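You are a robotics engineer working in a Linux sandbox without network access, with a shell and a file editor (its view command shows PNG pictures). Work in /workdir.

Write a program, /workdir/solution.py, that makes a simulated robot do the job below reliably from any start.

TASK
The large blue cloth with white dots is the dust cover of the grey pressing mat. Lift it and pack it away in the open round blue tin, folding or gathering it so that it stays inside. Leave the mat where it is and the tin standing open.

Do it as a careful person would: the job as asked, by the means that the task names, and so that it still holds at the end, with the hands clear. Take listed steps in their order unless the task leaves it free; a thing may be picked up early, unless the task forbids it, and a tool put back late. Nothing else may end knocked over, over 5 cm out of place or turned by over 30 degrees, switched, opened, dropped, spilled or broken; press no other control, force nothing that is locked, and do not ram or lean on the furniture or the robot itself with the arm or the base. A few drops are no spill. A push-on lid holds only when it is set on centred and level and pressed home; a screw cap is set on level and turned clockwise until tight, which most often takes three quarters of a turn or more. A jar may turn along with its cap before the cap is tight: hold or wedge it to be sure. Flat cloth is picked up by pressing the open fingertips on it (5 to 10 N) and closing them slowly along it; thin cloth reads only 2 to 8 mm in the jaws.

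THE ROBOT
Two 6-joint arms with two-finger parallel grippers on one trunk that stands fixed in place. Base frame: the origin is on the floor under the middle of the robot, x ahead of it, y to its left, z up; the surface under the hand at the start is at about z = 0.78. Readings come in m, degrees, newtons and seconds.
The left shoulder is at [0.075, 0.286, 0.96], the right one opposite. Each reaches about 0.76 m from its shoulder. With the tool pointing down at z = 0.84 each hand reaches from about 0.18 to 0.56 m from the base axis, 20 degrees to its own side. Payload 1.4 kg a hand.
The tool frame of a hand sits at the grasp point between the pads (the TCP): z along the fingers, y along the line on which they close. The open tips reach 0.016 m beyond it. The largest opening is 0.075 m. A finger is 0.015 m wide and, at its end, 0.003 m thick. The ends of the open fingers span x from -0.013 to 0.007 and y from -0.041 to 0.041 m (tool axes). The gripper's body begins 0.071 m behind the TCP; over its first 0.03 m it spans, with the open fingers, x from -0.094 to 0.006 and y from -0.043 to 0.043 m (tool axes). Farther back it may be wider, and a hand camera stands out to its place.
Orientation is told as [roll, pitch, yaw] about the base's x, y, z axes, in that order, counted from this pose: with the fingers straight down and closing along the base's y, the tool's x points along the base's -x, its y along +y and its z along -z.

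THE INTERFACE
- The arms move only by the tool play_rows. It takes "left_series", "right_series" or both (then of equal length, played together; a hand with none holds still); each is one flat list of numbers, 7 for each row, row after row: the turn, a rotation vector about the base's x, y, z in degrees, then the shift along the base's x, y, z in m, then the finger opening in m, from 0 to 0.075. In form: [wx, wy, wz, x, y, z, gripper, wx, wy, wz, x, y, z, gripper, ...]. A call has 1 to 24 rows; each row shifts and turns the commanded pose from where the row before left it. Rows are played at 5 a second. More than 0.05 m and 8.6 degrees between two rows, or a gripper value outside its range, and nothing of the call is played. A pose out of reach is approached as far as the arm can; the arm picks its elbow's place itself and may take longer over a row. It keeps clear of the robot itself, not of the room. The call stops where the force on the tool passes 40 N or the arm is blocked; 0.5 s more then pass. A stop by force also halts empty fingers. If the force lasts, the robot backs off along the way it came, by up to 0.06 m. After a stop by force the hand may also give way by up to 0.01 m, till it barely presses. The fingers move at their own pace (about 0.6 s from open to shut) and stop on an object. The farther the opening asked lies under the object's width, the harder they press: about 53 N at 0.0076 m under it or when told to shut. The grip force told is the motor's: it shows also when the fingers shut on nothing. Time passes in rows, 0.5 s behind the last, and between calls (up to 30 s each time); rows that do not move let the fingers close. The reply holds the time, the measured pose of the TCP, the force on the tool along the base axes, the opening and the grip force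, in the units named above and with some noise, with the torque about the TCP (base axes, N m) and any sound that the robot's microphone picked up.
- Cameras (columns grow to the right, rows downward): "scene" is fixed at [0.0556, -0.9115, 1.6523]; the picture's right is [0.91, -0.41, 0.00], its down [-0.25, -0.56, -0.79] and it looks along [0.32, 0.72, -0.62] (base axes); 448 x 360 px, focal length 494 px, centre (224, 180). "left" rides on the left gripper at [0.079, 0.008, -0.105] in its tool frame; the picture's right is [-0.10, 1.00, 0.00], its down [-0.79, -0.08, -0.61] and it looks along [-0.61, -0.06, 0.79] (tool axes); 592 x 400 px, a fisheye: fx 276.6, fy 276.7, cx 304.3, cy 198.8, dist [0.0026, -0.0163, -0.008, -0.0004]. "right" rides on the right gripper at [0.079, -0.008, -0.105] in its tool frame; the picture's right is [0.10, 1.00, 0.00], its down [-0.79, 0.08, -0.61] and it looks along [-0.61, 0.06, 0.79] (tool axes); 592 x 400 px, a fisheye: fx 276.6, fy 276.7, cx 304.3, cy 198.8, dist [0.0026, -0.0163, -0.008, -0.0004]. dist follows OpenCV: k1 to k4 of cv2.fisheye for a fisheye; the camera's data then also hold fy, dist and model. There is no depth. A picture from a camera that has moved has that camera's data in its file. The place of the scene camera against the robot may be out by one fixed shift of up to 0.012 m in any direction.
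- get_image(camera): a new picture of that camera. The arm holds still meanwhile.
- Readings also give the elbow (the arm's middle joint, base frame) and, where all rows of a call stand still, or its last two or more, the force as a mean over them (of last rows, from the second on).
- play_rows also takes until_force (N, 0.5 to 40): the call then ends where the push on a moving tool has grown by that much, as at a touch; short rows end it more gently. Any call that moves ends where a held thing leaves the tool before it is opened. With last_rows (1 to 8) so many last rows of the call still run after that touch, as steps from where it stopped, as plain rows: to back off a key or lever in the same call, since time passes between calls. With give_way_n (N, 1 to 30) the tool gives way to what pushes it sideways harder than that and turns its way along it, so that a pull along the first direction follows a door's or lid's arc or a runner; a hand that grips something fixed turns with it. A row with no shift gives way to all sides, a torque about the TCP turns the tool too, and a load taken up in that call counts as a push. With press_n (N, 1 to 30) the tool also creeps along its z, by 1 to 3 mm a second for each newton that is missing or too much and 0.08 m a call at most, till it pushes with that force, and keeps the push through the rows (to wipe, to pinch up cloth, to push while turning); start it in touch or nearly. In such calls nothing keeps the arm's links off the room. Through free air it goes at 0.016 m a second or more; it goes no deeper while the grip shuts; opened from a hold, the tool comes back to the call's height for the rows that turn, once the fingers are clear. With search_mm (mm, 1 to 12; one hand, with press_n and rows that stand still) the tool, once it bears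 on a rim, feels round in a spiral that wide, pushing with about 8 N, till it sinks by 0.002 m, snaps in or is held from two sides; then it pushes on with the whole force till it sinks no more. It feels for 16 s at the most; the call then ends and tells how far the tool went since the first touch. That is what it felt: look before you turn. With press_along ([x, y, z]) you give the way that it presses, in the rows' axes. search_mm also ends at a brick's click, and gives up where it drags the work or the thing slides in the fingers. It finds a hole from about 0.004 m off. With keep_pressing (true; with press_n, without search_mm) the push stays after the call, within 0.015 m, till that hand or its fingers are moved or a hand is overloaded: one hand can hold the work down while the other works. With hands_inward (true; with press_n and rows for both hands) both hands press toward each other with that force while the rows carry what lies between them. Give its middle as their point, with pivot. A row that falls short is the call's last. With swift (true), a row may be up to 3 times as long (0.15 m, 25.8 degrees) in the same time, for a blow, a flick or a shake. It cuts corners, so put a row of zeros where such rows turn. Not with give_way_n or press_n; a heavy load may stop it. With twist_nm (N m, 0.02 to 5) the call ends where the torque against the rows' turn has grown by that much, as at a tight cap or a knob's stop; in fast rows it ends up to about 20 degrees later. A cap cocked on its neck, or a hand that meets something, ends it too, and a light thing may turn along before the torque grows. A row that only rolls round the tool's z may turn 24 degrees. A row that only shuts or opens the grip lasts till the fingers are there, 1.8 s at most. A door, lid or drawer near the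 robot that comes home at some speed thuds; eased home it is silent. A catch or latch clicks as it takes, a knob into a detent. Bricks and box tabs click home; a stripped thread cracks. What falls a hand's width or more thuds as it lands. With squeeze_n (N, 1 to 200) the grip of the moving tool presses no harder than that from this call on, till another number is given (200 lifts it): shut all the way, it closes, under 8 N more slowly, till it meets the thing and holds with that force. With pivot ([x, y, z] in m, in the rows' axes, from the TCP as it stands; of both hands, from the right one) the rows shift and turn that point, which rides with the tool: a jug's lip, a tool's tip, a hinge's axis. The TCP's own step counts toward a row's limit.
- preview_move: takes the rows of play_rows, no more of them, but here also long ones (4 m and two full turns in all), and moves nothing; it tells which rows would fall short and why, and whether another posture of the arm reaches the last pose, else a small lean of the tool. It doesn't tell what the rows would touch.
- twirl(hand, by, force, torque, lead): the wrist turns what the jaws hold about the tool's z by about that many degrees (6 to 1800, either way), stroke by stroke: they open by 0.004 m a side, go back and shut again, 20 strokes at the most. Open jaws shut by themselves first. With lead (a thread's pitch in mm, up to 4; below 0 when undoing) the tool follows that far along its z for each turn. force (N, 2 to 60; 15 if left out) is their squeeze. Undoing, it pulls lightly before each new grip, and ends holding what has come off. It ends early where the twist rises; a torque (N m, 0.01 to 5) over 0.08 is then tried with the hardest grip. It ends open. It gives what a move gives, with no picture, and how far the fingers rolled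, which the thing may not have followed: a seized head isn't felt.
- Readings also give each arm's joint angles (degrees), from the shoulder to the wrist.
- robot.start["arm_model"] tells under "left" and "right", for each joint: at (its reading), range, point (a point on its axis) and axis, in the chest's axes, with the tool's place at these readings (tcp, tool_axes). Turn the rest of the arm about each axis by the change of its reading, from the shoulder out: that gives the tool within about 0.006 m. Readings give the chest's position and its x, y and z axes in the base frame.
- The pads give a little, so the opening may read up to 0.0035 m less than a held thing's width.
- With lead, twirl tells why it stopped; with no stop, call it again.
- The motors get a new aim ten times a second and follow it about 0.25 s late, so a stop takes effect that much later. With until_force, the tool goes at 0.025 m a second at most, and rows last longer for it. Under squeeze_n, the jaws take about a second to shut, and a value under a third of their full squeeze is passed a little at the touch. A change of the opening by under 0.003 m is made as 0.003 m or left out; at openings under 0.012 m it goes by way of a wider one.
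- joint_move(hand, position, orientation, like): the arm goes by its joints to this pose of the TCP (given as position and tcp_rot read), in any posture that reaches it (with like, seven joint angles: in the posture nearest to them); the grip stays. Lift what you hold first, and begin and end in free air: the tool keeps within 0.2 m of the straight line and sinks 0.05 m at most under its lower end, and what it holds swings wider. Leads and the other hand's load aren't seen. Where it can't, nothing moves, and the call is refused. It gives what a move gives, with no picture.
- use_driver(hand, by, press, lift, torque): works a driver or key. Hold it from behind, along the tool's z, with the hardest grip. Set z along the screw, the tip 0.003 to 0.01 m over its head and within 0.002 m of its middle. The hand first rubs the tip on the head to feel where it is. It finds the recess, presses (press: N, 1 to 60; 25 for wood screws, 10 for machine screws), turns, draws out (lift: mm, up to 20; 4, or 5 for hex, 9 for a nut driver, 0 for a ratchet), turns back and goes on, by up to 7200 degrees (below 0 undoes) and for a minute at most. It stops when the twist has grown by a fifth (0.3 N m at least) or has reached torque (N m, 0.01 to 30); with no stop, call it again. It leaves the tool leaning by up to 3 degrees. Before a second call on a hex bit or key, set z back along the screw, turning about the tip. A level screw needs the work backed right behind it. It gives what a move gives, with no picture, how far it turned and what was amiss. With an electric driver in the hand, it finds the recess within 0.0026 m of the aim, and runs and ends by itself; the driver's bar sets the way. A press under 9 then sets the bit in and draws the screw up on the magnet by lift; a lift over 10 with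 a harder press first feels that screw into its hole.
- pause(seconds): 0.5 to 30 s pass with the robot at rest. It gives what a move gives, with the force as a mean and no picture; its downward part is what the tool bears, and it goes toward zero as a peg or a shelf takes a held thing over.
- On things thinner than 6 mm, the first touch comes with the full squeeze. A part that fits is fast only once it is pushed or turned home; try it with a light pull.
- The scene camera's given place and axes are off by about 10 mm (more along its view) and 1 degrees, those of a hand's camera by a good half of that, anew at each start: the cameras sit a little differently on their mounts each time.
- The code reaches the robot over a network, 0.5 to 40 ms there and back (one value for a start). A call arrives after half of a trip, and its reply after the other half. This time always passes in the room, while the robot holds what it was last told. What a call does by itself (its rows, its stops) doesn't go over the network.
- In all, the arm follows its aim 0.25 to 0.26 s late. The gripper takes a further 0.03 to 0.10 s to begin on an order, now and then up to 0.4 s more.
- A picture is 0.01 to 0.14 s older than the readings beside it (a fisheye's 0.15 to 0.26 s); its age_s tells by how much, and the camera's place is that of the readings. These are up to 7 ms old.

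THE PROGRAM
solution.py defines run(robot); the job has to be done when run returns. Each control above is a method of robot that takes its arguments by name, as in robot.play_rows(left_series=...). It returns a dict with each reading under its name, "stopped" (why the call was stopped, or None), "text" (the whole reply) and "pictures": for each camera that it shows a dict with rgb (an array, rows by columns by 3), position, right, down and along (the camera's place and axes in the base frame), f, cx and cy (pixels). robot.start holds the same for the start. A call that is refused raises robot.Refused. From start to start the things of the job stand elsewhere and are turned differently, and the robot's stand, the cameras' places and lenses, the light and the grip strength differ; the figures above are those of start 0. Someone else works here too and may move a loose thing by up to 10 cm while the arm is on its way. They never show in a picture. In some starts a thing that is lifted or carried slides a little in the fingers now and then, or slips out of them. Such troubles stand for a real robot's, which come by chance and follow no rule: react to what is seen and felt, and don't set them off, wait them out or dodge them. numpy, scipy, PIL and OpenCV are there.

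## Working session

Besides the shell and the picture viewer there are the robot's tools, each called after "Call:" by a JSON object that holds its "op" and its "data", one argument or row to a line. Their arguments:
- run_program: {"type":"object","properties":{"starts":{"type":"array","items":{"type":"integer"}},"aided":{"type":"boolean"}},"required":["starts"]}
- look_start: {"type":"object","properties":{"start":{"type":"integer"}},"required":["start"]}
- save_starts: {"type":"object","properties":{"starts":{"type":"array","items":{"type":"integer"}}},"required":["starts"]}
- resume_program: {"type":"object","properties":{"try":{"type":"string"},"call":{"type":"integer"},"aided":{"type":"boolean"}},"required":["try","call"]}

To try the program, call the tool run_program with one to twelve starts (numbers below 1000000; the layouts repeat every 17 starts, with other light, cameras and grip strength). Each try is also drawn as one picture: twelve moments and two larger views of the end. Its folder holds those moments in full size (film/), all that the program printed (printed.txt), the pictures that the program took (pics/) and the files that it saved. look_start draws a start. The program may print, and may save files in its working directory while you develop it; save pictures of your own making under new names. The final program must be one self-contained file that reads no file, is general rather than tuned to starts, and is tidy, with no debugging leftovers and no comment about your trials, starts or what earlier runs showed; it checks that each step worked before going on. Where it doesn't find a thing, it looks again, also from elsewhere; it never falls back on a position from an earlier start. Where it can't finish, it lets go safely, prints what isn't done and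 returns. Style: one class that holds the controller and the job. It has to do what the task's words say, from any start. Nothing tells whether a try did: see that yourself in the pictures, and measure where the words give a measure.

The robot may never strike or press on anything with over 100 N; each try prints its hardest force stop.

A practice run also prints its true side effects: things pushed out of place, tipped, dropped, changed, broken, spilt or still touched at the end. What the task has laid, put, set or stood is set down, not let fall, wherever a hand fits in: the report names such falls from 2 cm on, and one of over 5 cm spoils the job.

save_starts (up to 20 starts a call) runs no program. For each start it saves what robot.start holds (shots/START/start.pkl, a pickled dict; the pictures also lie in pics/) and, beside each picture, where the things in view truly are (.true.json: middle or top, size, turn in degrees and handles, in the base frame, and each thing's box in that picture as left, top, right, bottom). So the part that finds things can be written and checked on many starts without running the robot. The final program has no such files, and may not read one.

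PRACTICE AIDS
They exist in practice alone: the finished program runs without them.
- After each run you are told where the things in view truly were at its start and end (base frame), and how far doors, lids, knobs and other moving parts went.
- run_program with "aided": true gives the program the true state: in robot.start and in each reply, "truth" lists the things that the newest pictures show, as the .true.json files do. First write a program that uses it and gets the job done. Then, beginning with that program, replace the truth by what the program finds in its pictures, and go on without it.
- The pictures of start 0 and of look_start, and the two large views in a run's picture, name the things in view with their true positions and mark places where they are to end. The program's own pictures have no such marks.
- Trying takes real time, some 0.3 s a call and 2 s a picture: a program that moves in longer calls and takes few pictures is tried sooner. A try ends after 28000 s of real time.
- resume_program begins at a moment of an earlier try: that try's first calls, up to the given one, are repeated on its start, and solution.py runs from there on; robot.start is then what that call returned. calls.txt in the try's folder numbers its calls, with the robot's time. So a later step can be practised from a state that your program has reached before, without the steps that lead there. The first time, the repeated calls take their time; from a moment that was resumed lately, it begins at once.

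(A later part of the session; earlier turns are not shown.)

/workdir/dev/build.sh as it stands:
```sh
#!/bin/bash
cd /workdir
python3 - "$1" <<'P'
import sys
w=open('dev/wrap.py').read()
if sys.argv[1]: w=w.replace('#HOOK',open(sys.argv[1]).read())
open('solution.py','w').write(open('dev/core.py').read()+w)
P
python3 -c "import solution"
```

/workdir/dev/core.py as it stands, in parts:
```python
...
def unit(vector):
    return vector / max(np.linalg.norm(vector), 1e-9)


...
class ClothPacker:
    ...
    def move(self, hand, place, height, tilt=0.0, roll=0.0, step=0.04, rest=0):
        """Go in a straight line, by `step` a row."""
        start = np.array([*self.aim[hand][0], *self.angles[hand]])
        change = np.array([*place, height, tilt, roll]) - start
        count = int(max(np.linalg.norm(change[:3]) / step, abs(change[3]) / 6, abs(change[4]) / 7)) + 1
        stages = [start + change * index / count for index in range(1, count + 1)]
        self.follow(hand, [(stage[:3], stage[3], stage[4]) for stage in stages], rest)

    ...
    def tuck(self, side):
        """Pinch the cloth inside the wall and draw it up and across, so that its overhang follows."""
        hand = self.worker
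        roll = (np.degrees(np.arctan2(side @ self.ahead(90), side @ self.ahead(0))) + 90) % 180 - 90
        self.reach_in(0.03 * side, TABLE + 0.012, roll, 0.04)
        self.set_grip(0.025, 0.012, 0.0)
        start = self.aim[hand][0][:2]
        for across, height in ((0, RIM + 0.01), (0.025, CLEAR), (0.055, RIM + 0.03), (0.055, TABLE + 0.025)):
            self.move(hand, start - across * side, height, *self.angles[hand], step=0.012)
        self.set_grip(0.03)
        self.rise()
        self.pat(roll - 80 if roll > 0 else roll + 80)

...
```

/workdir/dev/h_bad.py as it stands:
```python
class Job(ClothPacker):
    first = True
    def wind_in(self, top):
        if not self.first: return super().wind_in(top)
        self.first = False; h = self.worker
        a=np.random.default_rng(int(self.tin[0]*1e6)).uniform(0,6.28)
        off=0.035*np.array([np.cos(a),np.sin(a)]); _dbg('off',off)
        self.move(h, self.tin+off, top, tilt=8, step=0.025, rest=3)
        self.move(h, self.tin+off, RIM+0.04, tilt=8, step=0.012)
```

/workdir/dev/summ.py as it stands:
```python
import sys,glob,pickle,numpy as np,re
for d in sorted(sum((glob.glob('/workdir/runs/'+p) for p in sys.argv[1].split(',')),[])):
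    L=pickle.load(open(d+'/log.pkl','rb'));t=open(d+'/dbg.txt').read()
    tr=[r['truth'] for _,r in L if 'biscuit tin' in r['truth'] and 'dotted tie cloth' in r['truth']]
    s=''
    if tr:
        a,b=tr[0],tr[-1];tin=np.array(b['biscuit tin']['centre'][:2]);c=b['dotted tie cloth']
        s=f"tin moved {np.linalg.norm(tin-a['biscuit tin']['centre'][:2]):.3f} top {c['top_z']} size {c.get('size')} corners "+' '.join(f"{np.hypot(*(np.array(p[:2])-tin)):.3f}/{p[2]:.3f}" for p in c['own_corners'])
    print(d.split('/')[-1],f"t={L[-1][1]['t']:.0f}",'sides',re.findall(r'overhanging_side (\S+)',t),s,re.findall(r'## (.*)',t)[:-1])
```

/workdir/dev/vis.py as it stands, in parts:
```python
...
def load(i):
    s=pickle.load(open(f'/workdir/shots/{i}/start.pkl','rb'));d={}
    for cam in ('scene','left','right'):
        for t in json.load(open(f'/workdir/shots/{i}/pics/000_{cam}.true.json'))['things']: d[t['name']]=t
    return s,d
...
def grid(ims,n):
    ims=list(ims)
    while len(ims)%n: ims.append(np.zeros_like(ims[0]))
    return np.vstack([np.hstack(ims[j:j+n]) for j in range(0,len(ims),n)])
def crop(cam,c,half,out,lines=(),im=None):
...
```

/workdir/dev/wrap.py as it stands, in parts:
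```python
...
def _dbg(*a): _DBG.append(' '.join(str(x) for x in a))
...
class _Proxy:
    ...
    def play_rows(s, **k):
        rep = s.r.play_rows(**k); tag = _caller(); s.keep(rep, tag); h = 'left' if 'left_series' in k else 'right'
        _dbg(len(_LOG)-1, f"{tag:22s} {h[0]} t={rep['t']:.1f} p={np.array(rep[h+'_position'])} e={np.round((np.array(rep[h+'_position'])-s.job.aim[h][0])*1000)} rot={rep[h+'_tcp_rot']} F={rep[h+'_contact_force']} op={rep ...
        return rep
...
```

Call:
{"op": "run_program", "data": {
  "starts": [22,25,26,27,28,29,30,31,32,33],
  "aided": true
}}

```text
start 22: the program ran to its end; ended at 130 s after 67 calls; force stops 0; side effects: none; picture: runs/015_start22/film.png
truly, at the start (base frame, m): dotted tie cloth middle [0.524, 0.027, 0.793], its own corners [[0.375, 0.144, 0.793], [0.379, -0.079, 0.793], [0.659, -0.078, 0.793], [0.655, 0.144, 0.796]], 100% lying open; biscuit tin middle [0.428, -0.312, 0.805], turned 103.0 degrees; paper ball middle [0.275, 0.34, 0.792], turned -38.0 degrees; pressing mat middle [0.54, 0.03, 0.786], turned -90.0 degrees; paper ball middle [0.346, 0.412, 0.789], turned -83.0 degrees
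truly, at the end (base frame, m): dotted tie cloth middle [0.412, -0.33, 0.8], its own corners [[0.389, -0.329, 0.784], [0.426, -0.3, 0.79], [0.421, -0.327, 0.793], [0.489, -0.298, 0.784]], 16% lying open; biscuit tin middle [0.428, -0.312, 0.805], turned 103.0 degrees; paper ball middle [0.275, 0.34, 0.792], turned -38.0 degrees; pressing mat middle [0.54, 0.03, 0.786], turned -90.0 degrees; paper ball middle [0.346, 0.412, 0.789], turned -83.0 degrees
truly, parts that move: iron heat dial turns from 0 (shut) to 270 (open) degrees: 0 at the start, 0 to 0 on the way, 0 at the end
The cloth is packed in the tin.

start 25: the program ran to its end; ended at 131 s after 65 calls; force stops 0; side effects: none; picture: runs/015_start25/film.png
truly, at the start (base frame, m): dotted tie cloth middle [0.574, 0.027, 0.793], its own corners [[0.425, 0.144, 0.793], [0.429, -0.079, 0.793], [0.709, -0.078, 0.793], [0.705, 0.144, 0.796]], 100% lying open; biscuit tin middle [0.441, -0.316, 0.805], turned 0.0 degrees; paper ball middle [0.325, 0.34, 0.792], turned -38.0 degrees; pressing mat middle [0.59, 0.03, 0.786], turned -90.0 degrees; paper ball middle [0.396, 0.412, 0.789], turned -83.0 degrees
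truly, at the end (base frame, m): dotted tie cloth middle [0.423, -0.308, 0.8], its own corners [[0.438, -0.256, 0.786], [0.412, -0.337, 0.788], [0.409, -0.325, 0.785], [0.462, -0.334, 0.785]], 20% lying open; biscuit tin middle [0.441, -0.316, 0.805], turned 0.0 degrees; paper ball middle [0.325, 0.34, 0.792], turned -38.0 degrees
truly, parts that move: iron heat dial turns from 0 (shut) to 270 (open) degrees: 0 at the start, 0 to 0 on the way, 0 at the end
The cloth is packed in the tin.

start 26: the program ran to its end; ended at 137 s after 65 calls; force stops 0; side effects: none; picture: runs/015_start26/film.png
truly, at the start (base frame, m): dotted tie cloth middle [0.575, 0.077, 0.793], its own corners [[0.425, 0.194, 0.793], [0.429, -0.029, 0.793], [0.709, -0.028, 0.793], [0.706, 0.194, 0.796]], 100% lying open; biscuit tin middle [0.499, -0.192, 0.805], turned -105.0 degrees; paper ball middle [0.325, 0.39, 0.792], turned -38.0 degrees; pressing mat middle [0.59, 0.08, 0.786], turned -90.0 degrees
truly, at the end (base frame, m): dotted tie cloth middle [0.508, -0.185, 0.798], its own corners [[0.487, -0.131, 0.785], [0.5, -0.232, 0.787], [0.489, -0.167, 0.785], [0.506, -0.15, 0.784]], 19% lying open; biscuit tin middle [0.499, -0.192, 0.805], turned -105.0 degrees; paper ball middle [0.325, 0.39, 0.792], turned -38.0 degrees; pressing mat middle [0.59, 0.08, 0.786], turned -90.0 degrees
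truly, parts that move: iron heat dial turns from 0 (shut) to 270 (open) degrees: 0 at the start, 0 to 0 on the way, 0 at the end
The cloth is packed in the tin.

start 27: the program ran to its end; ended at 255 s after 125 calls; force stops 0; side effects: none; picture: runs/015_start27/film.png
truly, at the start (base frame, m): dotted tie cloth middle [0.525, 0.077, 0.793], its own corners [[0.375, 0.194, 0.793], [0.379, -0.029, 0.793], [0.659, -0.028, 0.793], [0.656, 0.194, 0.796]], 100% lying open; biscuit tin middle [0.429, -0.336, 0.805], turned -163.0 degrees; pressing mat middle [0.54, 0.08, 0.786], turned -90.0 degrees; paper ball middle [0.275, 0.39, 0.792], turned -38.0 degrees
truly, at the end (base frame, m): dotted tie cloth middle [0.429, -0.334, 0.8], its own corners [[0.418, -0.274, 0.795], [0.408, -0.339, 0.79], [0.414, -0.322, 0.784], [0.461, -0.287, 0.799]], 20% lying open; biscuit tin middle [0.429, -0.336, 0.805], turned -163.0 degrees; paper ball middle [0.275, 0.39, 0.792], turned -38.0 degrees; pressing mat middle [0.54, 0.08, 0.786], turned -90.0 degrees; steel washer middle [0.669, -0.39, 0.782], turned 120.0 degrees
truly, parts that move: iron heat dial turns from 0 (shut) to 270 (open) degrees: 0 at the start, 0 to 0 on the way, 0 at the end
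The cloth is packed in the tin.

start 28: the program ran to its end; ended at 127 s after 66 calls; force stops 0; side effects: none; picture: runs/015_start28/film.png
truly, at the start (base frame, m): dotted tie cloth middle [0.574, -0.023, 0.793], its own corners [[0.425, 0.094, 0.793], [0.429, -0.129, 0.793], [0.709, -0.128, 0.793], [0.705, 0.094, 0.796]], 100% lying open; biscuit tin middle [0.529, -0.27, 0.805], turned 108.0 degrees; paper ball middle [0.325, 0.29, 0.792], turned -38.0 degrees; paper ball middle [0.395, 0.362, 0.789], turned -83.0 degrees; pressing mat middle [0.59, -0.02, 0.786], turned -90.0 degrees
truly, at the end (base frame, m): dotted tie cloth middle [0.511, -0.274, 0.8], its own corners [[0.51, -0.212, 0.785], [0.52, -0.32, 0.789], [0.551, -0.268, 0.785], [0.587, -0.244, 0.801]], 20% lying open; biscuit tin middle [0.529, -0.27, 0.805], turned 108.0 degrees; paper ball middle [0.325, 0.29, 0.792], turned -38.0 degrees; paper ball middle [0.395, 0.362, 0.789], turned -83.0 degrees
truly, parts that move: iron heat dial turns from 0 (shut) to 270 (open) degrees: 0 at the start, 0 to 0 on the way, 0 at the end
The cloth is packed in the tin.

start 29: the program ran to its end; ended at 163 s after 85 calls; force stops 0; side effects: none; picture: runs/015_start29/film.png
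truly, at the start (base frame, m): dotted tie cloth middle [0.575, 0.077, 0.793], its own corners [[0.425, 0.194, 0.793], [0.429, -0.029, 0.793], [0.709, -0.028, 0.793], [0.706, 0.194, 0.796]], 100% lying open; biscuit tin middle [0.51, -0.213, 0.805], turned 158.0 degrees; paper ball middle [0.325, 0.39, 0.792], turned -38.0 degrees; pressing mat middle [0.59, 0.08, 0.786], turned -90.0 degrees
truly, at the end (base frame, m): dotted tie cloth middle [0.516, -0.233, 0.8], its own corners [[0.511, -0.198, 0.843], [0.472, -0.264, 0.792], [0.499, -0.229, 0.805], [0.54, -0.16, 0.785]], 17% lying open; biscuit tin middle [0.51, -0.213, 0.805], turned 158.0 degrees; paper ball middle [0.325, 0.39, 0.792], turned -38.0 degrees
truly, parts that move: iron heat dial turns from 0 (shut) to 270 (open) degrees: 0 at the start, 0 to 0 on the way, 0 at the end
The cloth is packed in the tin.

start 30: the program ran to its end; ended at 212 s after 105 calls; force stops 0; side effects: none; picture: runs/015_start30/film.png
truly, at the start (base frame, m): dotted tie cloth middle [0.574, -0.022, 0.793], its own corners [[0.425, 0.094, 0.793], [0.429, -0.129, 0.793], [0.709, -0.127, 0.793], [0.705, 0.094, 0.796]], 100% lying open; biscuit tin middle [0.426, -0.399, 0.805], turned 15.0 degrees; paper ball middle [0.324, 0.29, 0.792], turned -38.0 degrees; paper ball middle [0.395, 0.362, 0.789], turned -83.0 degrees
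truly, at the end (base frame, m): dotted tie cloth middle [0.406, -0.388, 0.799], its own corners [[0.404, -0.391, 0.786], [0.364, -0.415, 0.784], [0.462, -0.411, 0.787], [0.489, -0.396, 0.798]], 19% lying open; biscuit tin middle [0.426, -0.399, 0.805], turned 15.0 degrees; paper ball middle [0.324, 0.29, 0.792], turned -38.0 degrees
truly, parts that move: iron heat dial turns from 0 (shut) to 270 (open) degrees: 0 at the start, 0 to 0 on the way, 0 at the end
The cloth is packed in the tin.

start 31: the program ran to its end; ended at 232 s after 117 calls; force stops 0; side effects: none; picture: runs/015_start31/film.png
truly, at the start (base frame, m): dotted tie cloth middle [0.574, -0.022, 0.793], its own corners [[0.425, 0.094, 0.793], [0.429, -0.129, 0.793], [0.709, -0.127, 0.793], [0.705, 0.094, 0.796]], 100% lying open; biscuit tin middle [0.481, -0.411, 0.805], turned 40.0 degrees; paper ball middle [0.324, 0.29, 0.792], turned -38.0 degrees; paper ball middle [0.395, 0.362, 0.789], turned -83.0 degrees
truly, at the end (base frame, m): dotted tie cloth middle [0.502, -0.407, 0.799], its own corners [[0.474, -0.423, 0.786], [0.475, -0.418, 0.787], [0.486, -0.373, 0.788], [0.532, -0.373, 0.794]], 15% lying open; biscuit tin middle [0.481, -0.411, 0.805], turned 40.0 degrees; paper ball middle [0.324, 0.29, 0.792], turned -38.0 degrees; paper ball middle [0.395, 0.362, 0.789], turned -83.0 degrees
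truly, parts that move: iron heat dial turns from 0 (shut) to 270 (open) degrees: 0 at the start, 0 to 0 on the way, 0 at the end
pack: the right hand's move ended early: stopped in row 2 (right hand): the held thing left the tool; the commanded pose is now the measured one
The cloth is packed in the tin.

start 32: the program ran to its end; ended at 208 s after 105 calls; force stops 0; side effects: none; picture: runs/015_start32/film.png
truly, at the start (base frame, m): dotted tie cloth middle [0.524, 0.027, 0.793], its own corners [[0.375, 0.144, 0.793], [0.379, -0.079, 0.793], [0.659, -0.078, 0.793], [0.655, 0.144, 0.796]], 100% lying open; biscuit tin middle [0.459, -0.356, 0.805], turned -1.0 degrees; paper ball middle [0.275, 0.34, 0.792], turned -38.0 degrees; paper ball middle [0.346, 0.412, 0.789], turned -83.0 degrees; iron heat dial middle [0.695, 0.32, 0.865], turned to 0.0 degrees (shut 0.0, open 270.0); pressing mat middle [0.54, 0.03, 0.786], turned -90.0 degrees; iron middle [0.68, 0.32, 0.862], turned 0.0 degrees; silicone iron rest middle [0.68, 0.32, 0.783], turned -90.0 degrees
truly, at the end (base frame, m): dotted tie cloth middle [0.451, -0.344, 0.799], its own corners [[0.439, -0.302, 0.809], [0.489, -0.381, 0.785], [0.456, -0.372, 0.786], [0.504, -0.376, 0.784]], 18% lying open; biscuit tin middle [0.463, -0.356, 0.805], turned -1.0 degrees; paper ball middle [0.275, 0.34, 0.792], turned -38.0 degrees; pressing mat middle [0.54, 0.03, 0.786], turned -90.0 degrees; paper ball middle [0.346, 0.412, 0.789], turned -83.0 degrees
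truly, parts that move: iron heat dial turns from 0 (shut) to 270 (open) degrees: 0 at the start, 0 to 0 on the way, 0 at the end
The cloth is packed in the tin.

start 33: the program ran to its end; ended at 218 s after 105 calls; force stops 0; side effects: none; picture: runs/015_start33/film.png
truly, at the start (base frame, m): dotted tie cloth middle [0.575, 0.077, 0.793], its own corners [[0.425, 0.194, 0.793], [0.429, -0.029, 0.793], [0.709, -0.028, 0.793], [0.706, 0.194, 0.796]], 100% lying open; biscuit tin middle [0.455, -0.251, 0.805], turned -80.0 degrees; paper ball middle [0.325, 0.39, 0.792], turned -38.0 degrees; pressing mat middle [0.59, 0.08, 0.786], turned -90.0 degrees
truly, at the end (base frame, m): dotted tie cloth middle [0.436, -0.25, 0.801], its own corners [[0.464, -0.196, 0.8], [0.4, -0.222, 0.795], [0.477, -0.242, 0.785], [0.517, -0.236, 0.785]], 17% lying open; biscuit tin middle [0.456, -0.251, 0.805], turned -80.0 degrees; paper ball middle [0.325, 0.39, 0.792], turned -38.0 degrees; pressing mat middle [0.59, 0.08, 0.786], turned -90.0 degrees
truly, parts that move: iron heat dial turns from 0 (shut) to 270 (open) degrees: 0 at the start, 0 to 0 on the way, 0 at the end
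The cloth is packed in the tin.
```

```bash
cd /workdir && python3 dev/summ.py '015_*'; cat dev/views.py; python3 dev/views.py '015_start27,015_start30,015_start31,015_start33' 9 160
```

```text
015_start22 t=130 sides ['False', '55', 'False'] tin moved 0.000 top 0.845 size None corners 0.043/0.784 0.012/0.790 0.017/0.793 0.063/0.784 []
015_start25 t=131 sides ['False', '-55', 'False'] tin moved 0.000 top 0.84 size None corners 0.060/0.786 0.036/0.788 0.033/0.785 0.028/0.785 []
015_start26 t=137 sides ['False', '-145', 'False'] tin moved 0.000 top 0.828 size None corners 0.062/0.785 0.040/0.787 0.027/0.785 0.043/0.784 []
015_start27 t=255 sides ['False', '20', '-165', '-10', '170', 'False'] tin moved 0.000 top 0.835 size None corners 0.063/0.795 0.021/0.790 0.021/0.784 0.059/0.799 []
015_start28 t=127 sides ['False', '-20', 'False'] tin moved 0.000 top 0.837 size None corners 0.061/0.785 0.051/0.789 0.022/0.785 0.064/0.801 []
015_start29 t=163 sides ['False', '150', '95', 'False'] tin moved 0.000 top 0.843 size None corners 0.015/0.843 0.064/0.792 0.019/0.805 0.061/0.785 []
015_start30 t=212 sides ['False', '15', '160', '-35', 'False'] tin moved 0.000 top 0.84 size None corners 0.023/0.786 0.064/0.784 0.038/0.787 0.063/0.798 []
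015_start31 t=232 sides ['False', '145', '35', '-160', '40', 'False'] tin moved 0.000 top 0.841 size None corners 0.014/0.786 0.009/0.787 0.038/0.788 0.064/0.794 ["pack: the right hand's move ended early: stopped in row 2 (right hand): the held thing left the tool; the commanded pose is now the measured one"]
015_start32 t=208 sides ['False', '-65', '145', '-25', 'False'] tin moved 0.004 top 0.837 size None corners 0.059/0.809 0.036/0.785 0.017/0.786 0.046/0.784 []
015_start33 t=218 sides ['False', '55', '115', '-45', 'False'] tin moved 0.001 top 0.85 size None corners 0.056/0.800 0.063/0.795 0.023/0.785 0.063/0.785 []
# usage: views.py glob ncols size [lo hi]: crops of right-hand views of the tin after the first set_down
import sys,pickle,glob,cv2,numpy as np
sys.path.insert(0,'/workdir/dev')
from vis import *
n,S=int(sys.argv[2]),int(sys.argv[3]);lo=int(sys.argv[4]) if len(sys.argv)>4 else None;hi=int(sys.argv[5]) if len(sys.argv)>5 else 9999
ims=[]
for d in sorted(sum((glob.glob('/workdir/runs/'+p) for p in sys.argv[1].split(',')),[])):
    row=[];on=lo is not None
    for i,(tag,r) in enumerate(pickle.load(open(d+'/log.pkl','rb'))):
        on=on or 'set_down' in tag
        if not on or i<(lo or 0) or i>hi or 'right' not in r['pictures'] or 'view_tin' not in tag: continue
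        t=np.array(r['truth']['biscuit tin']['centre'])
        o=crop(r['pictures']['right'],t,120,S)[::-1,::-1]
        o=(255*(o/255.)**0.7).astype(np.uint8).copy();cv2.putText(o,f"{d.split('start')[-1]}:{i} {tag.split('<')[-1][:5]} {r['right_tcp_rot'][2]:.0f} {r['truth']['dotted tie cloth']['top_z']}",(3,12),0,0.38,(0,0,255),1);row.append(o)
    ims+=row
cv2.imwrite('/workdir/dev/o.png',grid(ims,n))
```

View /workdir/dev/o.png

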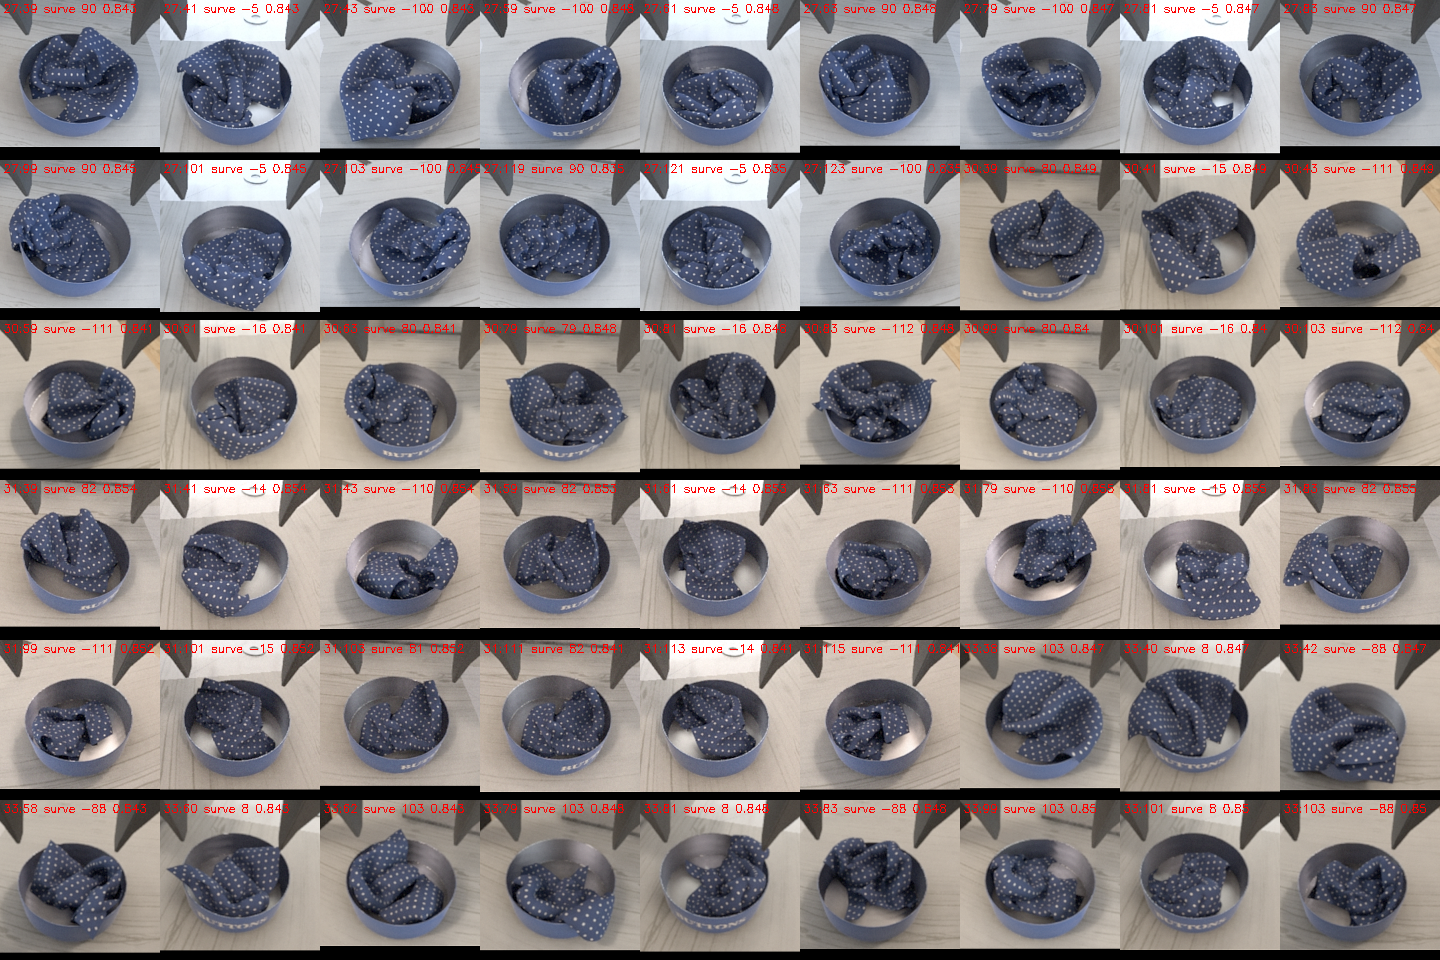

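```bash
cd /workdir && grep -B8 -A3 "held thing" runs/015_start31/dbg.txt | grep -v fit_tin | cut -c1-220 | head -14; sed -i 's/for across, height in ((0, RIM + 0.01), (0.025, CLEAR), (0.055, RIM + 0.03), (0.055, TABLE + 0.025)):/for across, height in ((0, RIM + 0.01), (0.025, RIM + 0.05), (0.035, RIM), (0.052, TABLE + 0.025)):/' dev/core.py && grep -n "for across" dev/core.py && bash dev/build.sh dev/h_bad.py
```

```text
      round_the_rim 965575476548710699999999999999999999999999999999999999999999999999999999
      round_the_rim 43312##24016799999972169999999982330575400489999999999999999999999999986
      round_the_rim 66424230###4679999999999999999999999999999999533554479888986305547789898
      overhanging_side 40
104 reach_in<tuck          r t=208.8 p=[ 0.498  -0.3961  0.8986] e=[-0. -1. -1.] rot=[0.8, -16.8, 42.2] F=[8.3, -2.4, 0.5] op=0.0399 ff=0.0 
105   pic left cloth [0.499, -0.405, 0.8] top 0.852 (0.009 0.785) (0.013 0.785) (0.039 0.791) (0.063 0.793) tin [0.481, -0.411] 40.0
106 reach_in<tuck          r t=211.3 p=[ 0.5038 -0.3979  0.8053] e=[ 6. -3. 13.] rot=[-1.1, -18.0, 42.8] F=[-0.3, 0.0, 2.2] op=0.0399 ff=0.0 
107 set_grip<tuck          r t=213.8 p=[ 0.5065 -0.4     0.8073] e=[ 8. -5. 15.] rot=[-1.8, -18.0, 42.7] F=[0.5, 0.0, 0.6] op=0.0106 ff=7.7 stopped in row 2 (right hand): the held thing left the tool; the commanded pose 
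## pack: the right hand's move ended early: stopped in row 2 (right hand): the held thing left the tool; the commanded pose is now the measured one
108 set_grip<let_go        r t=214.7 p=[ 0.5062 -0.4     0.8072] e=[-0.  0. -0.] rot=[-1.8, -17.9, 42.7] F=[-0.6, -0.7, 0.0] op=0.0396 ff=0.2 
109 rise<let_go            r t=216.1 p=[ 0.5041 -0.3994  0.8897] e=[ -2.   1. -10.] rot=[0.9, -16.2, 41.8] F=[-3.3, 1.5, -2.7] op=0.0396 ff=0.1 
110 view_tin<survey        r t=218.4 p=[ 0.4785 -0.4489  0.9231] e=[ 0.  0. -7.] rot=[-3.4, -18.7, 81.7] F=[4.7, -1.7, 0.5] op=0.0749 ff=0.1 
589:        for across, height in ((0, RIM + 0.01), (0.025, RIM + 0.05), (0.035, RIM), (0.052, TABLE + 0.025)):
```

Call:
{"op": "run_program", "data": {
  "starts": [27,29,30,31,32,33,34,35,36,37],
  "aided": true
}}

```text
start 27: the program ran to its end; ended at 176 s after 85 calls; force stops 0; side effects: none; picture: runs/016_start27/film.png
truly, at the start (base frame, m): dotted tie cloth middle [0.525, 0.077, 0.793], its own corners [[0.375, 0.194, 0.793], [0.379, -0.029, 0.793], [0.659, -0.028, 0.793], [0.656, 0.194, 0.796]], 100% lying open; biscuit tin middle [0.429, -0.336, 0.805], turned -163.0 degrees; pressing mat middle [0.54, 0.08, 0.786], turned -90.0 degrees; paper ball middle [0.275, 0.39, 0.792], turned -38.0 degrees
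truly, at the end (base frame, m): dotted tie cloth middle [0.417, -0.325, 0.801], its own corners [[0.433, -0.28, 0.785], [0.385, -0.382, 0.814], [0.407, -0.394, 0.818], [0.484, -0.336, 0.785]], 20% lying open; biscuit tin middle [0.429, -0.336, 0.805], turned -163.0 degrees; paper ball middle [0.275, 0.39, 0.792], turned -38.0 degrees; pressing mat middle [0.54, 0.08, 0.786], turned -90.0 degrees; steel washer middle [0.669, -0.39, 0.782], turned 120.0 degrees
truly, parts that move: iron heat dial turns from 0 (shut) to 270 (open) degrees: 0 at the start, 0 to 0 on the way, 0 at the end
The cloth is packed in the tin.

start 29: the program ran to its end; ended at 170 s after 85 calls; force stops 0; side effects: none; picture: runs/016_start29/film.png
truly, at the start (base frame, m): dotted tie cloth middle [0.575, 0.077, 0.793], its own corners [[0.425, 0.194, 0.793], [0.429, -0.029, 0.793], [0.709, -0.028, 0.793], [0.706, 0.194, 0.796]], 100% lying open; biscuit tin middle [0.51, -0.213, 0.805], turned 158.0 degrees; paper ball middle [0.325, 0.39, 0.792], turned -38.0 degrees; pressing mat middle [0.59, 0.08, 0.786], turned -90.0 degrees
truly, at the end (base frame, m): dotted tie cloth middle [0.525, -0.216, 0.801], its own corners [[0.473, -0.178, 0.807], [0.486, -0.154, 0.806], [0.534, -0.198, 0.793], [0.569, -0.224, 0.797]], 17% lying open; biscuit tin middle [0.51, -0.213, 0.805], turned 158.0 degrees; paper ball middle [0.325, 0.39, 0.792], turned -38.0 degrees
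truly, parts that move: iron heat dial turns from 0 (shut) to 270 (open) degrees: 0 at the start, 0 to 0 on the way, 0 at the end
The cloth is packed in the tin.

start 30: the program ran to its end; ended at 123 s after 65 calls; force stops 0; side effects: none; picture: runs/016_start30/film.png
truly, at the start (base frame, m): dotted tie cloth middle [0.574, -0.022, 0.793], its own corners [[0.425, 0.094, 0.793], [0.429, -0.129, 0.793], [0.709, -0.127, 0.793], [0.705, 0.094, 0.796]], 100% lying open; biscuit tin middle [0.426, -0.399, 0.805], turned 15.0 degrees; paper ball middle [0.324, 0.29, 0.792], turned -38.0 degrees; paper ball middle [0.395, 0.362, 0.789], turned -83.0 degrees
truly, at the end (base frame, m): dotted tie cloth middle [0.433, -0.393, 0.799], its own corners [[0.416, -0.422, 0.786], [0.393, -0.345, 0.818], [0.417, -0.368, 0.785], [0.48, -0.367, 0.794]], 17% lying open; biscuit tin middle [0.426, -0.399, 0.805], turned 15.0 degrees; paper ball middle [0.324, 0.29, 0.792], turned -38.0 degrees
truly, parts that move: iron heat dial turns from 0 (shut) to 270 (open) degrees: 0 at the start, 0 to 0 on the way, 0 at the end
The cloth is packed in the tin.

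start 31: the program ran to its end; ended at 175 s after 86 calls; force stops 0; side effects: none; picture: runs/016_start31/film.png
truly, at the start (base frame, m): dotted tie cloth middle [0.574, -0.022, 0.793], its own corners [[0.425, 0.094, 0.793], [0.429, -0.129, 0.793], [0.709, -0.127, 0.793], [0.705, 0.094, 0.796]], 100% lying open; biscuit tin middle [0.481, -0.411, 0.805], turned 40.0 degrees; paper ball middle [0.324, 0.29, 0.792], turned -38.0 degrees; paper ball middle [0.395, 0.362, 0.789], turned -83.0 degrees
truly, at the end (base frame, m): dotted tie cloth middle [0.487, -0.389, 0.802], its own corners [[0.501, -0.361, 0.784], [0.42, -0.422, 0.789], [0.465, -0.381, 0.806], [0.506, -0.437, 0.795]], 17% lying open; biscuit tin middle [0.481, -0.411, 0.805], turned 40.0 degrees; paper ball middle [0.324, 0.29, 0.792], turned -38.0 degrees; paper ball middle [0.395, 0.362, 0.789], turned -83.0 degrees
truly, parts that move: iron heat dial turns from 0 (shut) to 270 (open) degrees: 0 at the start, 0 to 0 on the way, 0 at the end
The cloth is packed in the tin.

start 32: the program ran to its end; ended at 180 s after 85 calls; force stops 0; side effects: none; picture: runs/016_start32/film.png
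truly, at the start (base frame, m): dotted tie cloth middle [0.524, 0.027, 0.793], its own corners [[0.375, 0.144, 0.793], [0.379, -0.079, 0.793], [0.659, -0.078, 0.793], [0.655, 0.144, 0.796]], 100% lying open; biscuit tin middle [0.459, -0.356, 0.805], turned -1.0 degrees; paper ball middle [0.275, 0.34, 0.792], turned -38.0 degrees; paper ball middle [0.346, 0.412, 0.789], turned -83.0 degrees; iron heat dial middle [0.695, 0.32, 0.865], turned to 0.0 degrees (shut 0.0, open 270.0); pressing mat middle [0.54, 0.03, 0.786], turned -90.0 degrees; iron middle [0.68, 0.32, 0.862], turned 0.0 degrees; silicone iron rest middle [0.68, 0.32, 0.783], turned -90.0 degrees
truly, at the end (base frame, m): dotted tie cloth middle [0.447, -0.364, 0.799], its own corners [[0.482, -0.373, 0.784], [0.418, -0.385, 0.789], [0.509, -0.394, 0.785], [0.511, -0.345, 0.808]], 19% lying open; biscuit tin middle [0.46, -0.356, 0.805], turned -1.0 degrees; paper ball middle [0.275, 0.34, 0.792], turned -38.0 degrees; pressing mat middle [0.54, 0.03, 0.786], turned -90.0 degrees; paper ball middle [0.346, 0.412, 0.789], turned -83.0 degrees
truly, parts that move: iron heat dial turns from 0 (shut) to 270 (open) degrees: 0 at the start, 0 to 0 on the way, 0 at the end
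The cloth is packed in the tin.

start 33: the program ran to its end; ended at 189 s after 96 calls; force stops 0; side effects: none; picture: runs/016_start33/film.png
truly, at the start (base frame, m): dotted tie cloth middle [0.575, 0.077, 0.793], its own corners [[0.425, 0.194, 0.793], [0.429, -0.029, 0.793], [0.709, -0.028, 0.793], [0.706, 0.194, 0.796]], 100% lying open; biscuit tin middle [0.455, -0.251, 0.805], turned -80.0 degrees; paper ball middle [0.325, 0.39, 0.792], turned -38.0 degrees; pressing mat middle [0.59, 0.08, 0.786], turned -90.0 degrees
truly, at the end (base frame, m): dotted tie cloth middle [0.45, -0.243, 0.799], its own corners [[0.392, -0.243, 0.804], [0.437, -0.29, 0.785], [0.455, -0.311, 0.798], [0.482, -0.204, 0.786]], 20% lying open; biscuit tin middle [0.455, -0.251, 0.805], turned -80.0 degrees; paper ball middle [0.325, 0.39, 0.792], turned -38.0 degrees; pressing mat middle [0.59, 0.08, 0.786], turned -90.0 degrees
truly, parts that move: iron heat dial turns from 0 (shut) to 270 (open) degrees: 0 at the start, 0 to 0 on the way, 0 at the end
pack: the right hand's move ended early: stopped in row 2 (right hand): the held thing left the tool; the commanded pose is now the measured one
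The cloth is packed in the tin.

start 34: the program ran to its end; ended at 185 s after 87 calls; force stops 0; side effects: none; picture: runs/016_start34/film.png
truly, at the start (base frame, m): dotted tie cloth middle [0.525, 0.077, 0.793], its own corners [[0.375, 0.194, 0.793], [0.379, -0.029, 0.793], [0.659, -0.028, 0.793], [0.656, 0.194, 0.796]], 100% lying open; biscuit tin middle [0.44, -0.302, 0.805], turned 94.0 degrees; pressing mat middle [0.54, 0.08, 0.786], turned -90.0 degrees; paper ball middle [0.275, 0.39, 0.792], turned -38.0 degrees
truly, at the end (base frame, m): dotted tie cloth middle [0.44, -0.304, 0.798], its own corners [[0.425, -0.285, 0.785], [0.416, -0.341, 0.784], [0.443, -0.33, 0.784], [0.503, -0.288, 0.79]], 21% lying open; biscuit tin middle [0.441, -0.303, 0.805], turned 94.0 degrees; paper ball middle [0.275, 0.39, 0.792], turned -38.0 degrees; steel washer middle [0.669, -0.39, 0.782], turned 120.0 degrees; pressing mat middle [0.54, 0.08, 0.786], turned -90.0 degrees
truly, parts that move: iron heat dial turns from 0 (shut) to 270 (open) degrees: 0 at the start, 0 to 0 on the way, 0 at the end
The cloth is packed in the tin.

start 35: the program ran to its end; ended at 165 s after 85 calls; force stops 0; side effects: none; picture: runs/016_start35/film.png
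truly, at the start (base frame, m): dotted tie cloth middle [0.574, 0.027, 0.793], its own corners [[0.425, 0.144, 0.793], [0.429, -0.079, 0.793], [0.709, -0.078, 0.793], [0.705, 0.144, 0.796]], 100% lying open; biscuit tin middle [0.457, -0.3, 0.805], turned 66.0 degrees; paper ball middle [0.325, 0.34, 0.792], turned -38.0 degrees; paper ball middle [0.396, 0.412, 0.789], turned -83.0 degrees; pressing mat middle [0.59, 0.03, 0.786], turned -90.0 degrees
truly, at the end (base frame, m): dotted tie cloth middle [0.466, -0.307, 0.797], its own corners [[0.398, -0.289, 0.788], [0.394, -0.296, 0.803], [0.439, -0.336, 0.785], [0.485, -0.245, 0.815]], 19% lying open; biscuit tin middle [0.457, -0.3, 0.805], turned 66.0 degrees; paper ball middle [0.325, 0.34, 0.792], turned -38.0 degrees; pressing mat middle [0.59, 0.03, 0.786], turned -90.0 degrees; paper ball middle [0.396, 0.412, 0.789], turned -83.0 degrees
truly, parts that move: iron heat dial turns from 0 (shut) to 270 (open) degrees: 0 at the start, 0 to 0 on the way, 0 at the end
The cloth is packed in the tin.

start 36: the program ran to its end; ended at 216 s after 105 calls; force stops 0; side effects: none; picture: runs/016_start36/film.png
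truly, at the start (base frame, m): dotted tie cloth middle [0.575, 0.077, 0.793], its own corners [[0.425, 0.194, 0.793], [0.429, -0.029, 0.793], [0.709, -0.028, 0.793], [0.706, 0.194, 0.796]], 100% lying open; biscuit tin middle [0.479, -0.26, 0.805], turned 31.0 degrees; paper ball middle [0.325, 0.39, 0.792], turned -38.0 degrees; paper ball middle [0.396, 0.462, 0.789], turned -83.0 degrees; pressing mat middle [0.59, 0.08, 0.786], turned -90.0 degrees
truly, at the end (base frame, m): dotted tie cloth middle [0.486, -0.271, 0.798], its own corners [[0.459, -0.197, 0.841], [0.433, -0.303, 0.826], [0.467, -0.257, 0.786], [0.522, -0.294, 0.784]], 19% lying open; biscuit tin middle [0.479, -0.26, 0.805], turned 31.0 degrees; paper ball middle [0.325, 0.39, 0.792], turned -38.0 degrees
truly, parts that move: iron heat dial turns from 0 (shut) to 270 (open) degrees: 0 at the start, 0 to 0 on the way, 0 at the end
The cloth is packed in the tin.

start 37: the program ran to its end; ended at 179 s after 87 calls; force stops 0; side effects: none; picture: runs/016_start37/film.png
truly, at the start (base frame, m): dotted tie cloth middle [0.574, 0.027, 0.793], its own corners [[0.425, 0.144, 0.793], [0.429, -0.079, 0.793], [0.709, -0.078, 0.793], [0.705, 0.144, 0.796]], 100% lying open; biscuit tin middle [0.446, -0.392, 0.805], turned -86.0 degrees; paper ball middle [0.325, 0.34, 0.792], turned -38.0 degrees; paper ball middle [0.396, 0.412, 0.789], turned -83.0 degrees
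truly, at the end (base frame, m): dotted tie cloth middle [0.429, -0.391, 0.802], its own corners [[0.428, -0.362, 0.786], [0.407, -0.423, 0.785], [0.452, -0.425, 0.787], [0.486, -0.394, 0.785]], 18% lying open; biscuit tin middle [0.446, -0.392, 0.805], turned -86.0 degrees; paper ball middle [0.325, 0.34, 0.792], turned -38.0 degrees
The cloth is packed in the tin.
```

```bash
cd /workdir && python3 dev/summ.py '016_*' | cut -c1-260; cat > dev/last.py <<'P'
# last three tin views of each run
import sys,pickle,glob,cv2,numpy as np
sys.path.insert(0,'/workdir/dev')
from vis import *
n,S=int(sys.argv[2]),int(sys.argv[3]);ims=[]
for d in sorted(sum((glob.glob('/workdir/runs/'+p) for p in sys.argv[1].split(',')),[])):
    L=[(i,r) for i,(tag,r) in enumerate(pickle.load(open(d+'/log.pkl','rb'))) if 'right' in r['pictures'] and 'view_tin' in tag]
    for i,r in L[-3:]:
        t=np.array(r['truth']['biscuit tin']['centre'])
        o=crop(r['pictures']['right'],t,120,S)[::-1,::-1]
        o=(255*(o/255.)**0.7).astype(np.uint8).copy();cv2.putText(o,f"{d.split('start')[-1]}:{i} {r['truth']['dotted tie cloth']['top_z']}",(3,12),0,0.4,(0,0,255),1);ims.append(o)
cv2.imwrite('/workdir/dev/o.png',grid(ims,n))
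P
python3 dev/last.py '016_*' 6 220
```

```text
016_start27 t=176 sides ['False', '-90', '-40', 'False'] tin moved 0.000 top 0.836 size None corners 0.056/0.785 0.064/0.814 0.062/0.818 0.055/0.785 []
016_start29 t=170 sides ['False', '95', '170', 'False'] tin moved 0.000 top 0.841 size None corners 0.051/0.807 0.064/0.806 0.028/0.793 0.060/0.797 []
016_start30 t=123 sides ['False', '130', 'False'] tin moved 0.000 top 0.836 size None corners 0.025/0.786 0.063/0.818 0.032/0.785 0.063/0.794 []
016_start31 t=175 sides ['False', '-145', '-95', 'False'] tin moved 0.000 top 0.833 size None corners 0.054/0.784 0.062/0.789 0.034/0.806 0.036/0.795 []
016_start32 t=180 sides ['False', '-40', '50', 'False'] tin moved 0.001 top 0.825 size None corners 0.028/0.784 0.051/0.789 0.062/0.785 0.052/0.808 []
016_start33 t=188 sides ['False', '10', '-125', '-110', 'False'] tin moved 0.000 top 0.826 size None corners 0.064/0.804 0.043/0.785 0.060/0.798 0.054/0.786 ["pack: the right hand's move ended early: stopped in row 2 (right hand): the held thing left the tool;
016_start34 t=184 sides ['False', '-5', '175', 'False'] tin moved 0.001 top 0.826 size None corners 0.024/0.785 0.045/0.784 0.027/0.784 0.064/0.790 []
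016_start35 t=165 sides ['False', '115', '-145', 'False'] tin moved 0.000 top 0.832 size None corners 0.060/0.788 0.063/0.803 0.040/0.785 0.062/0.815 []
016_start36 t=216 sides ['False', '-175', '-80', '110', 'False'] tin moved 0.000 top 0.841 size None corners 0.066/0.841 0.063/0.826 0.012/0.786 0.055/0.784 []
016_start37 t=179 sides ['False', '-50', '30', 'False'] tin moved 0.000 top 0.838 size None corners 0.035/0.786 0.050/0.785 0.034/0.787 0.040/0.785 []
```

View /workdir/dev/o.png

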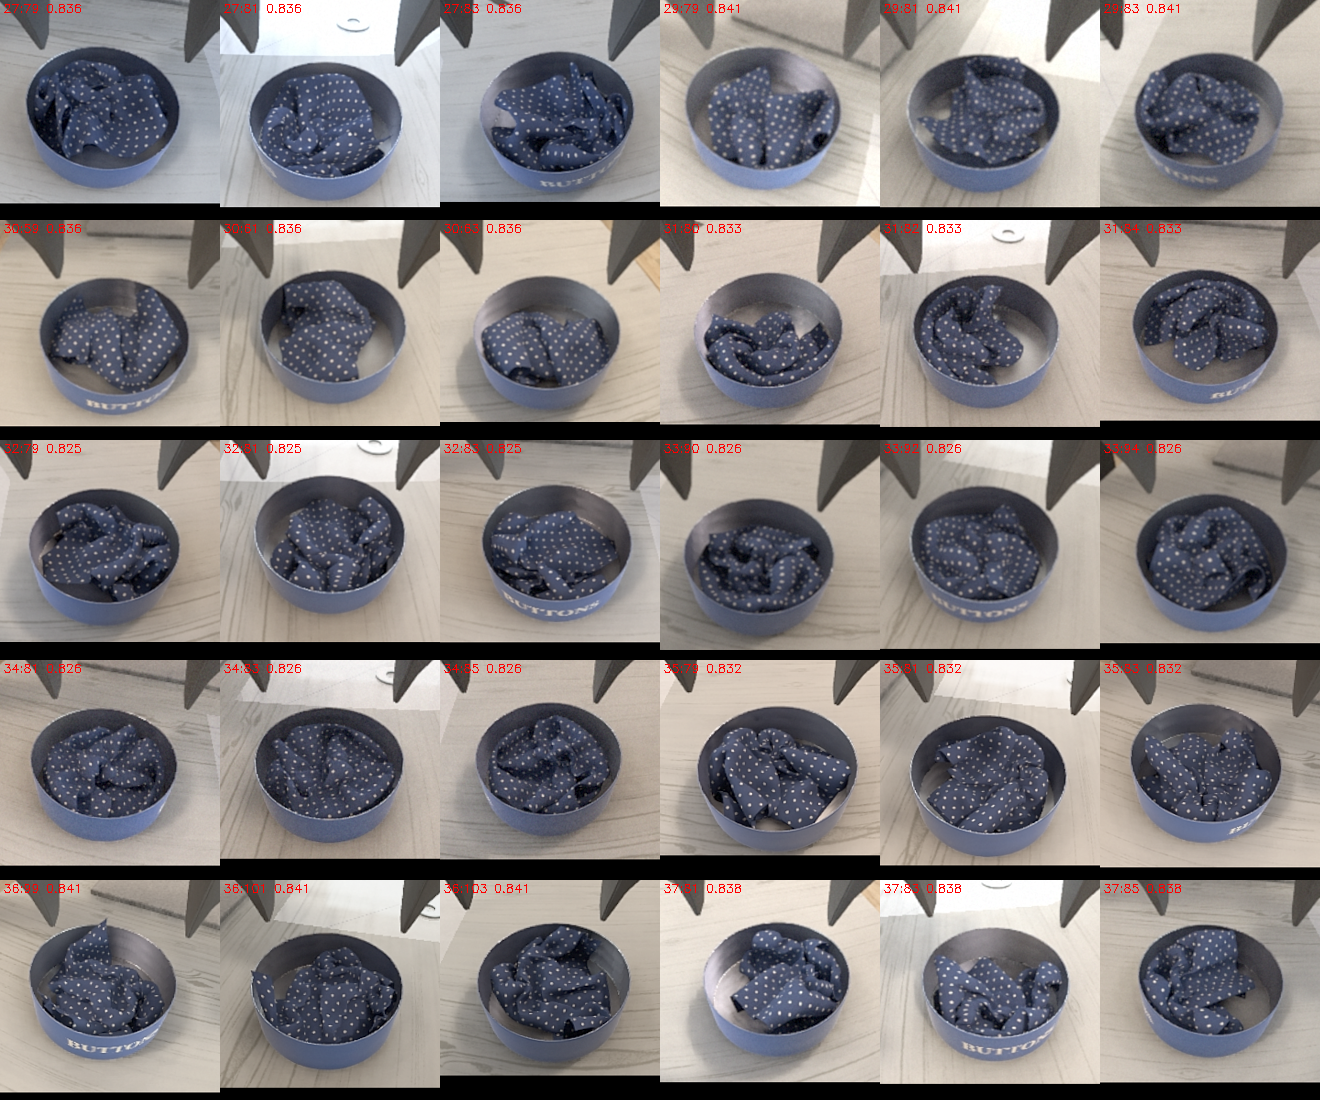

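```bash
cd /workdir && cat > dev/h_slip.py <<'P'
class Job(ClothPacker):
    first = True
    def wind_in(self, top):
        if not self.first: return super().wind_in(top)
        self.first = False; h = self.worker
        rng=np.random.default_rng(int(self.tin[0]*1e6))
        here=self.aim[h][0][:2]; u=unit(here-self.tin); full=np.linalg.norm(here-self.tin)
        d=rng.choice([full,0.17,0.12,0.09,0.07,0.05,0.0]); _dbg('## slip at',round(d,2))
        self.move(h, self.tin+u*d, top, tilt=12, step=0.025)
        self.robot.play_rows(**{h+'_series':[0,0,0,0,0,0,0.03]*3+[0,0,0,0,0,0,0]})
        return super().wind_in(top)
P
bash dev/build.sh dev/h_slip.py
```

```text
(no output)
```

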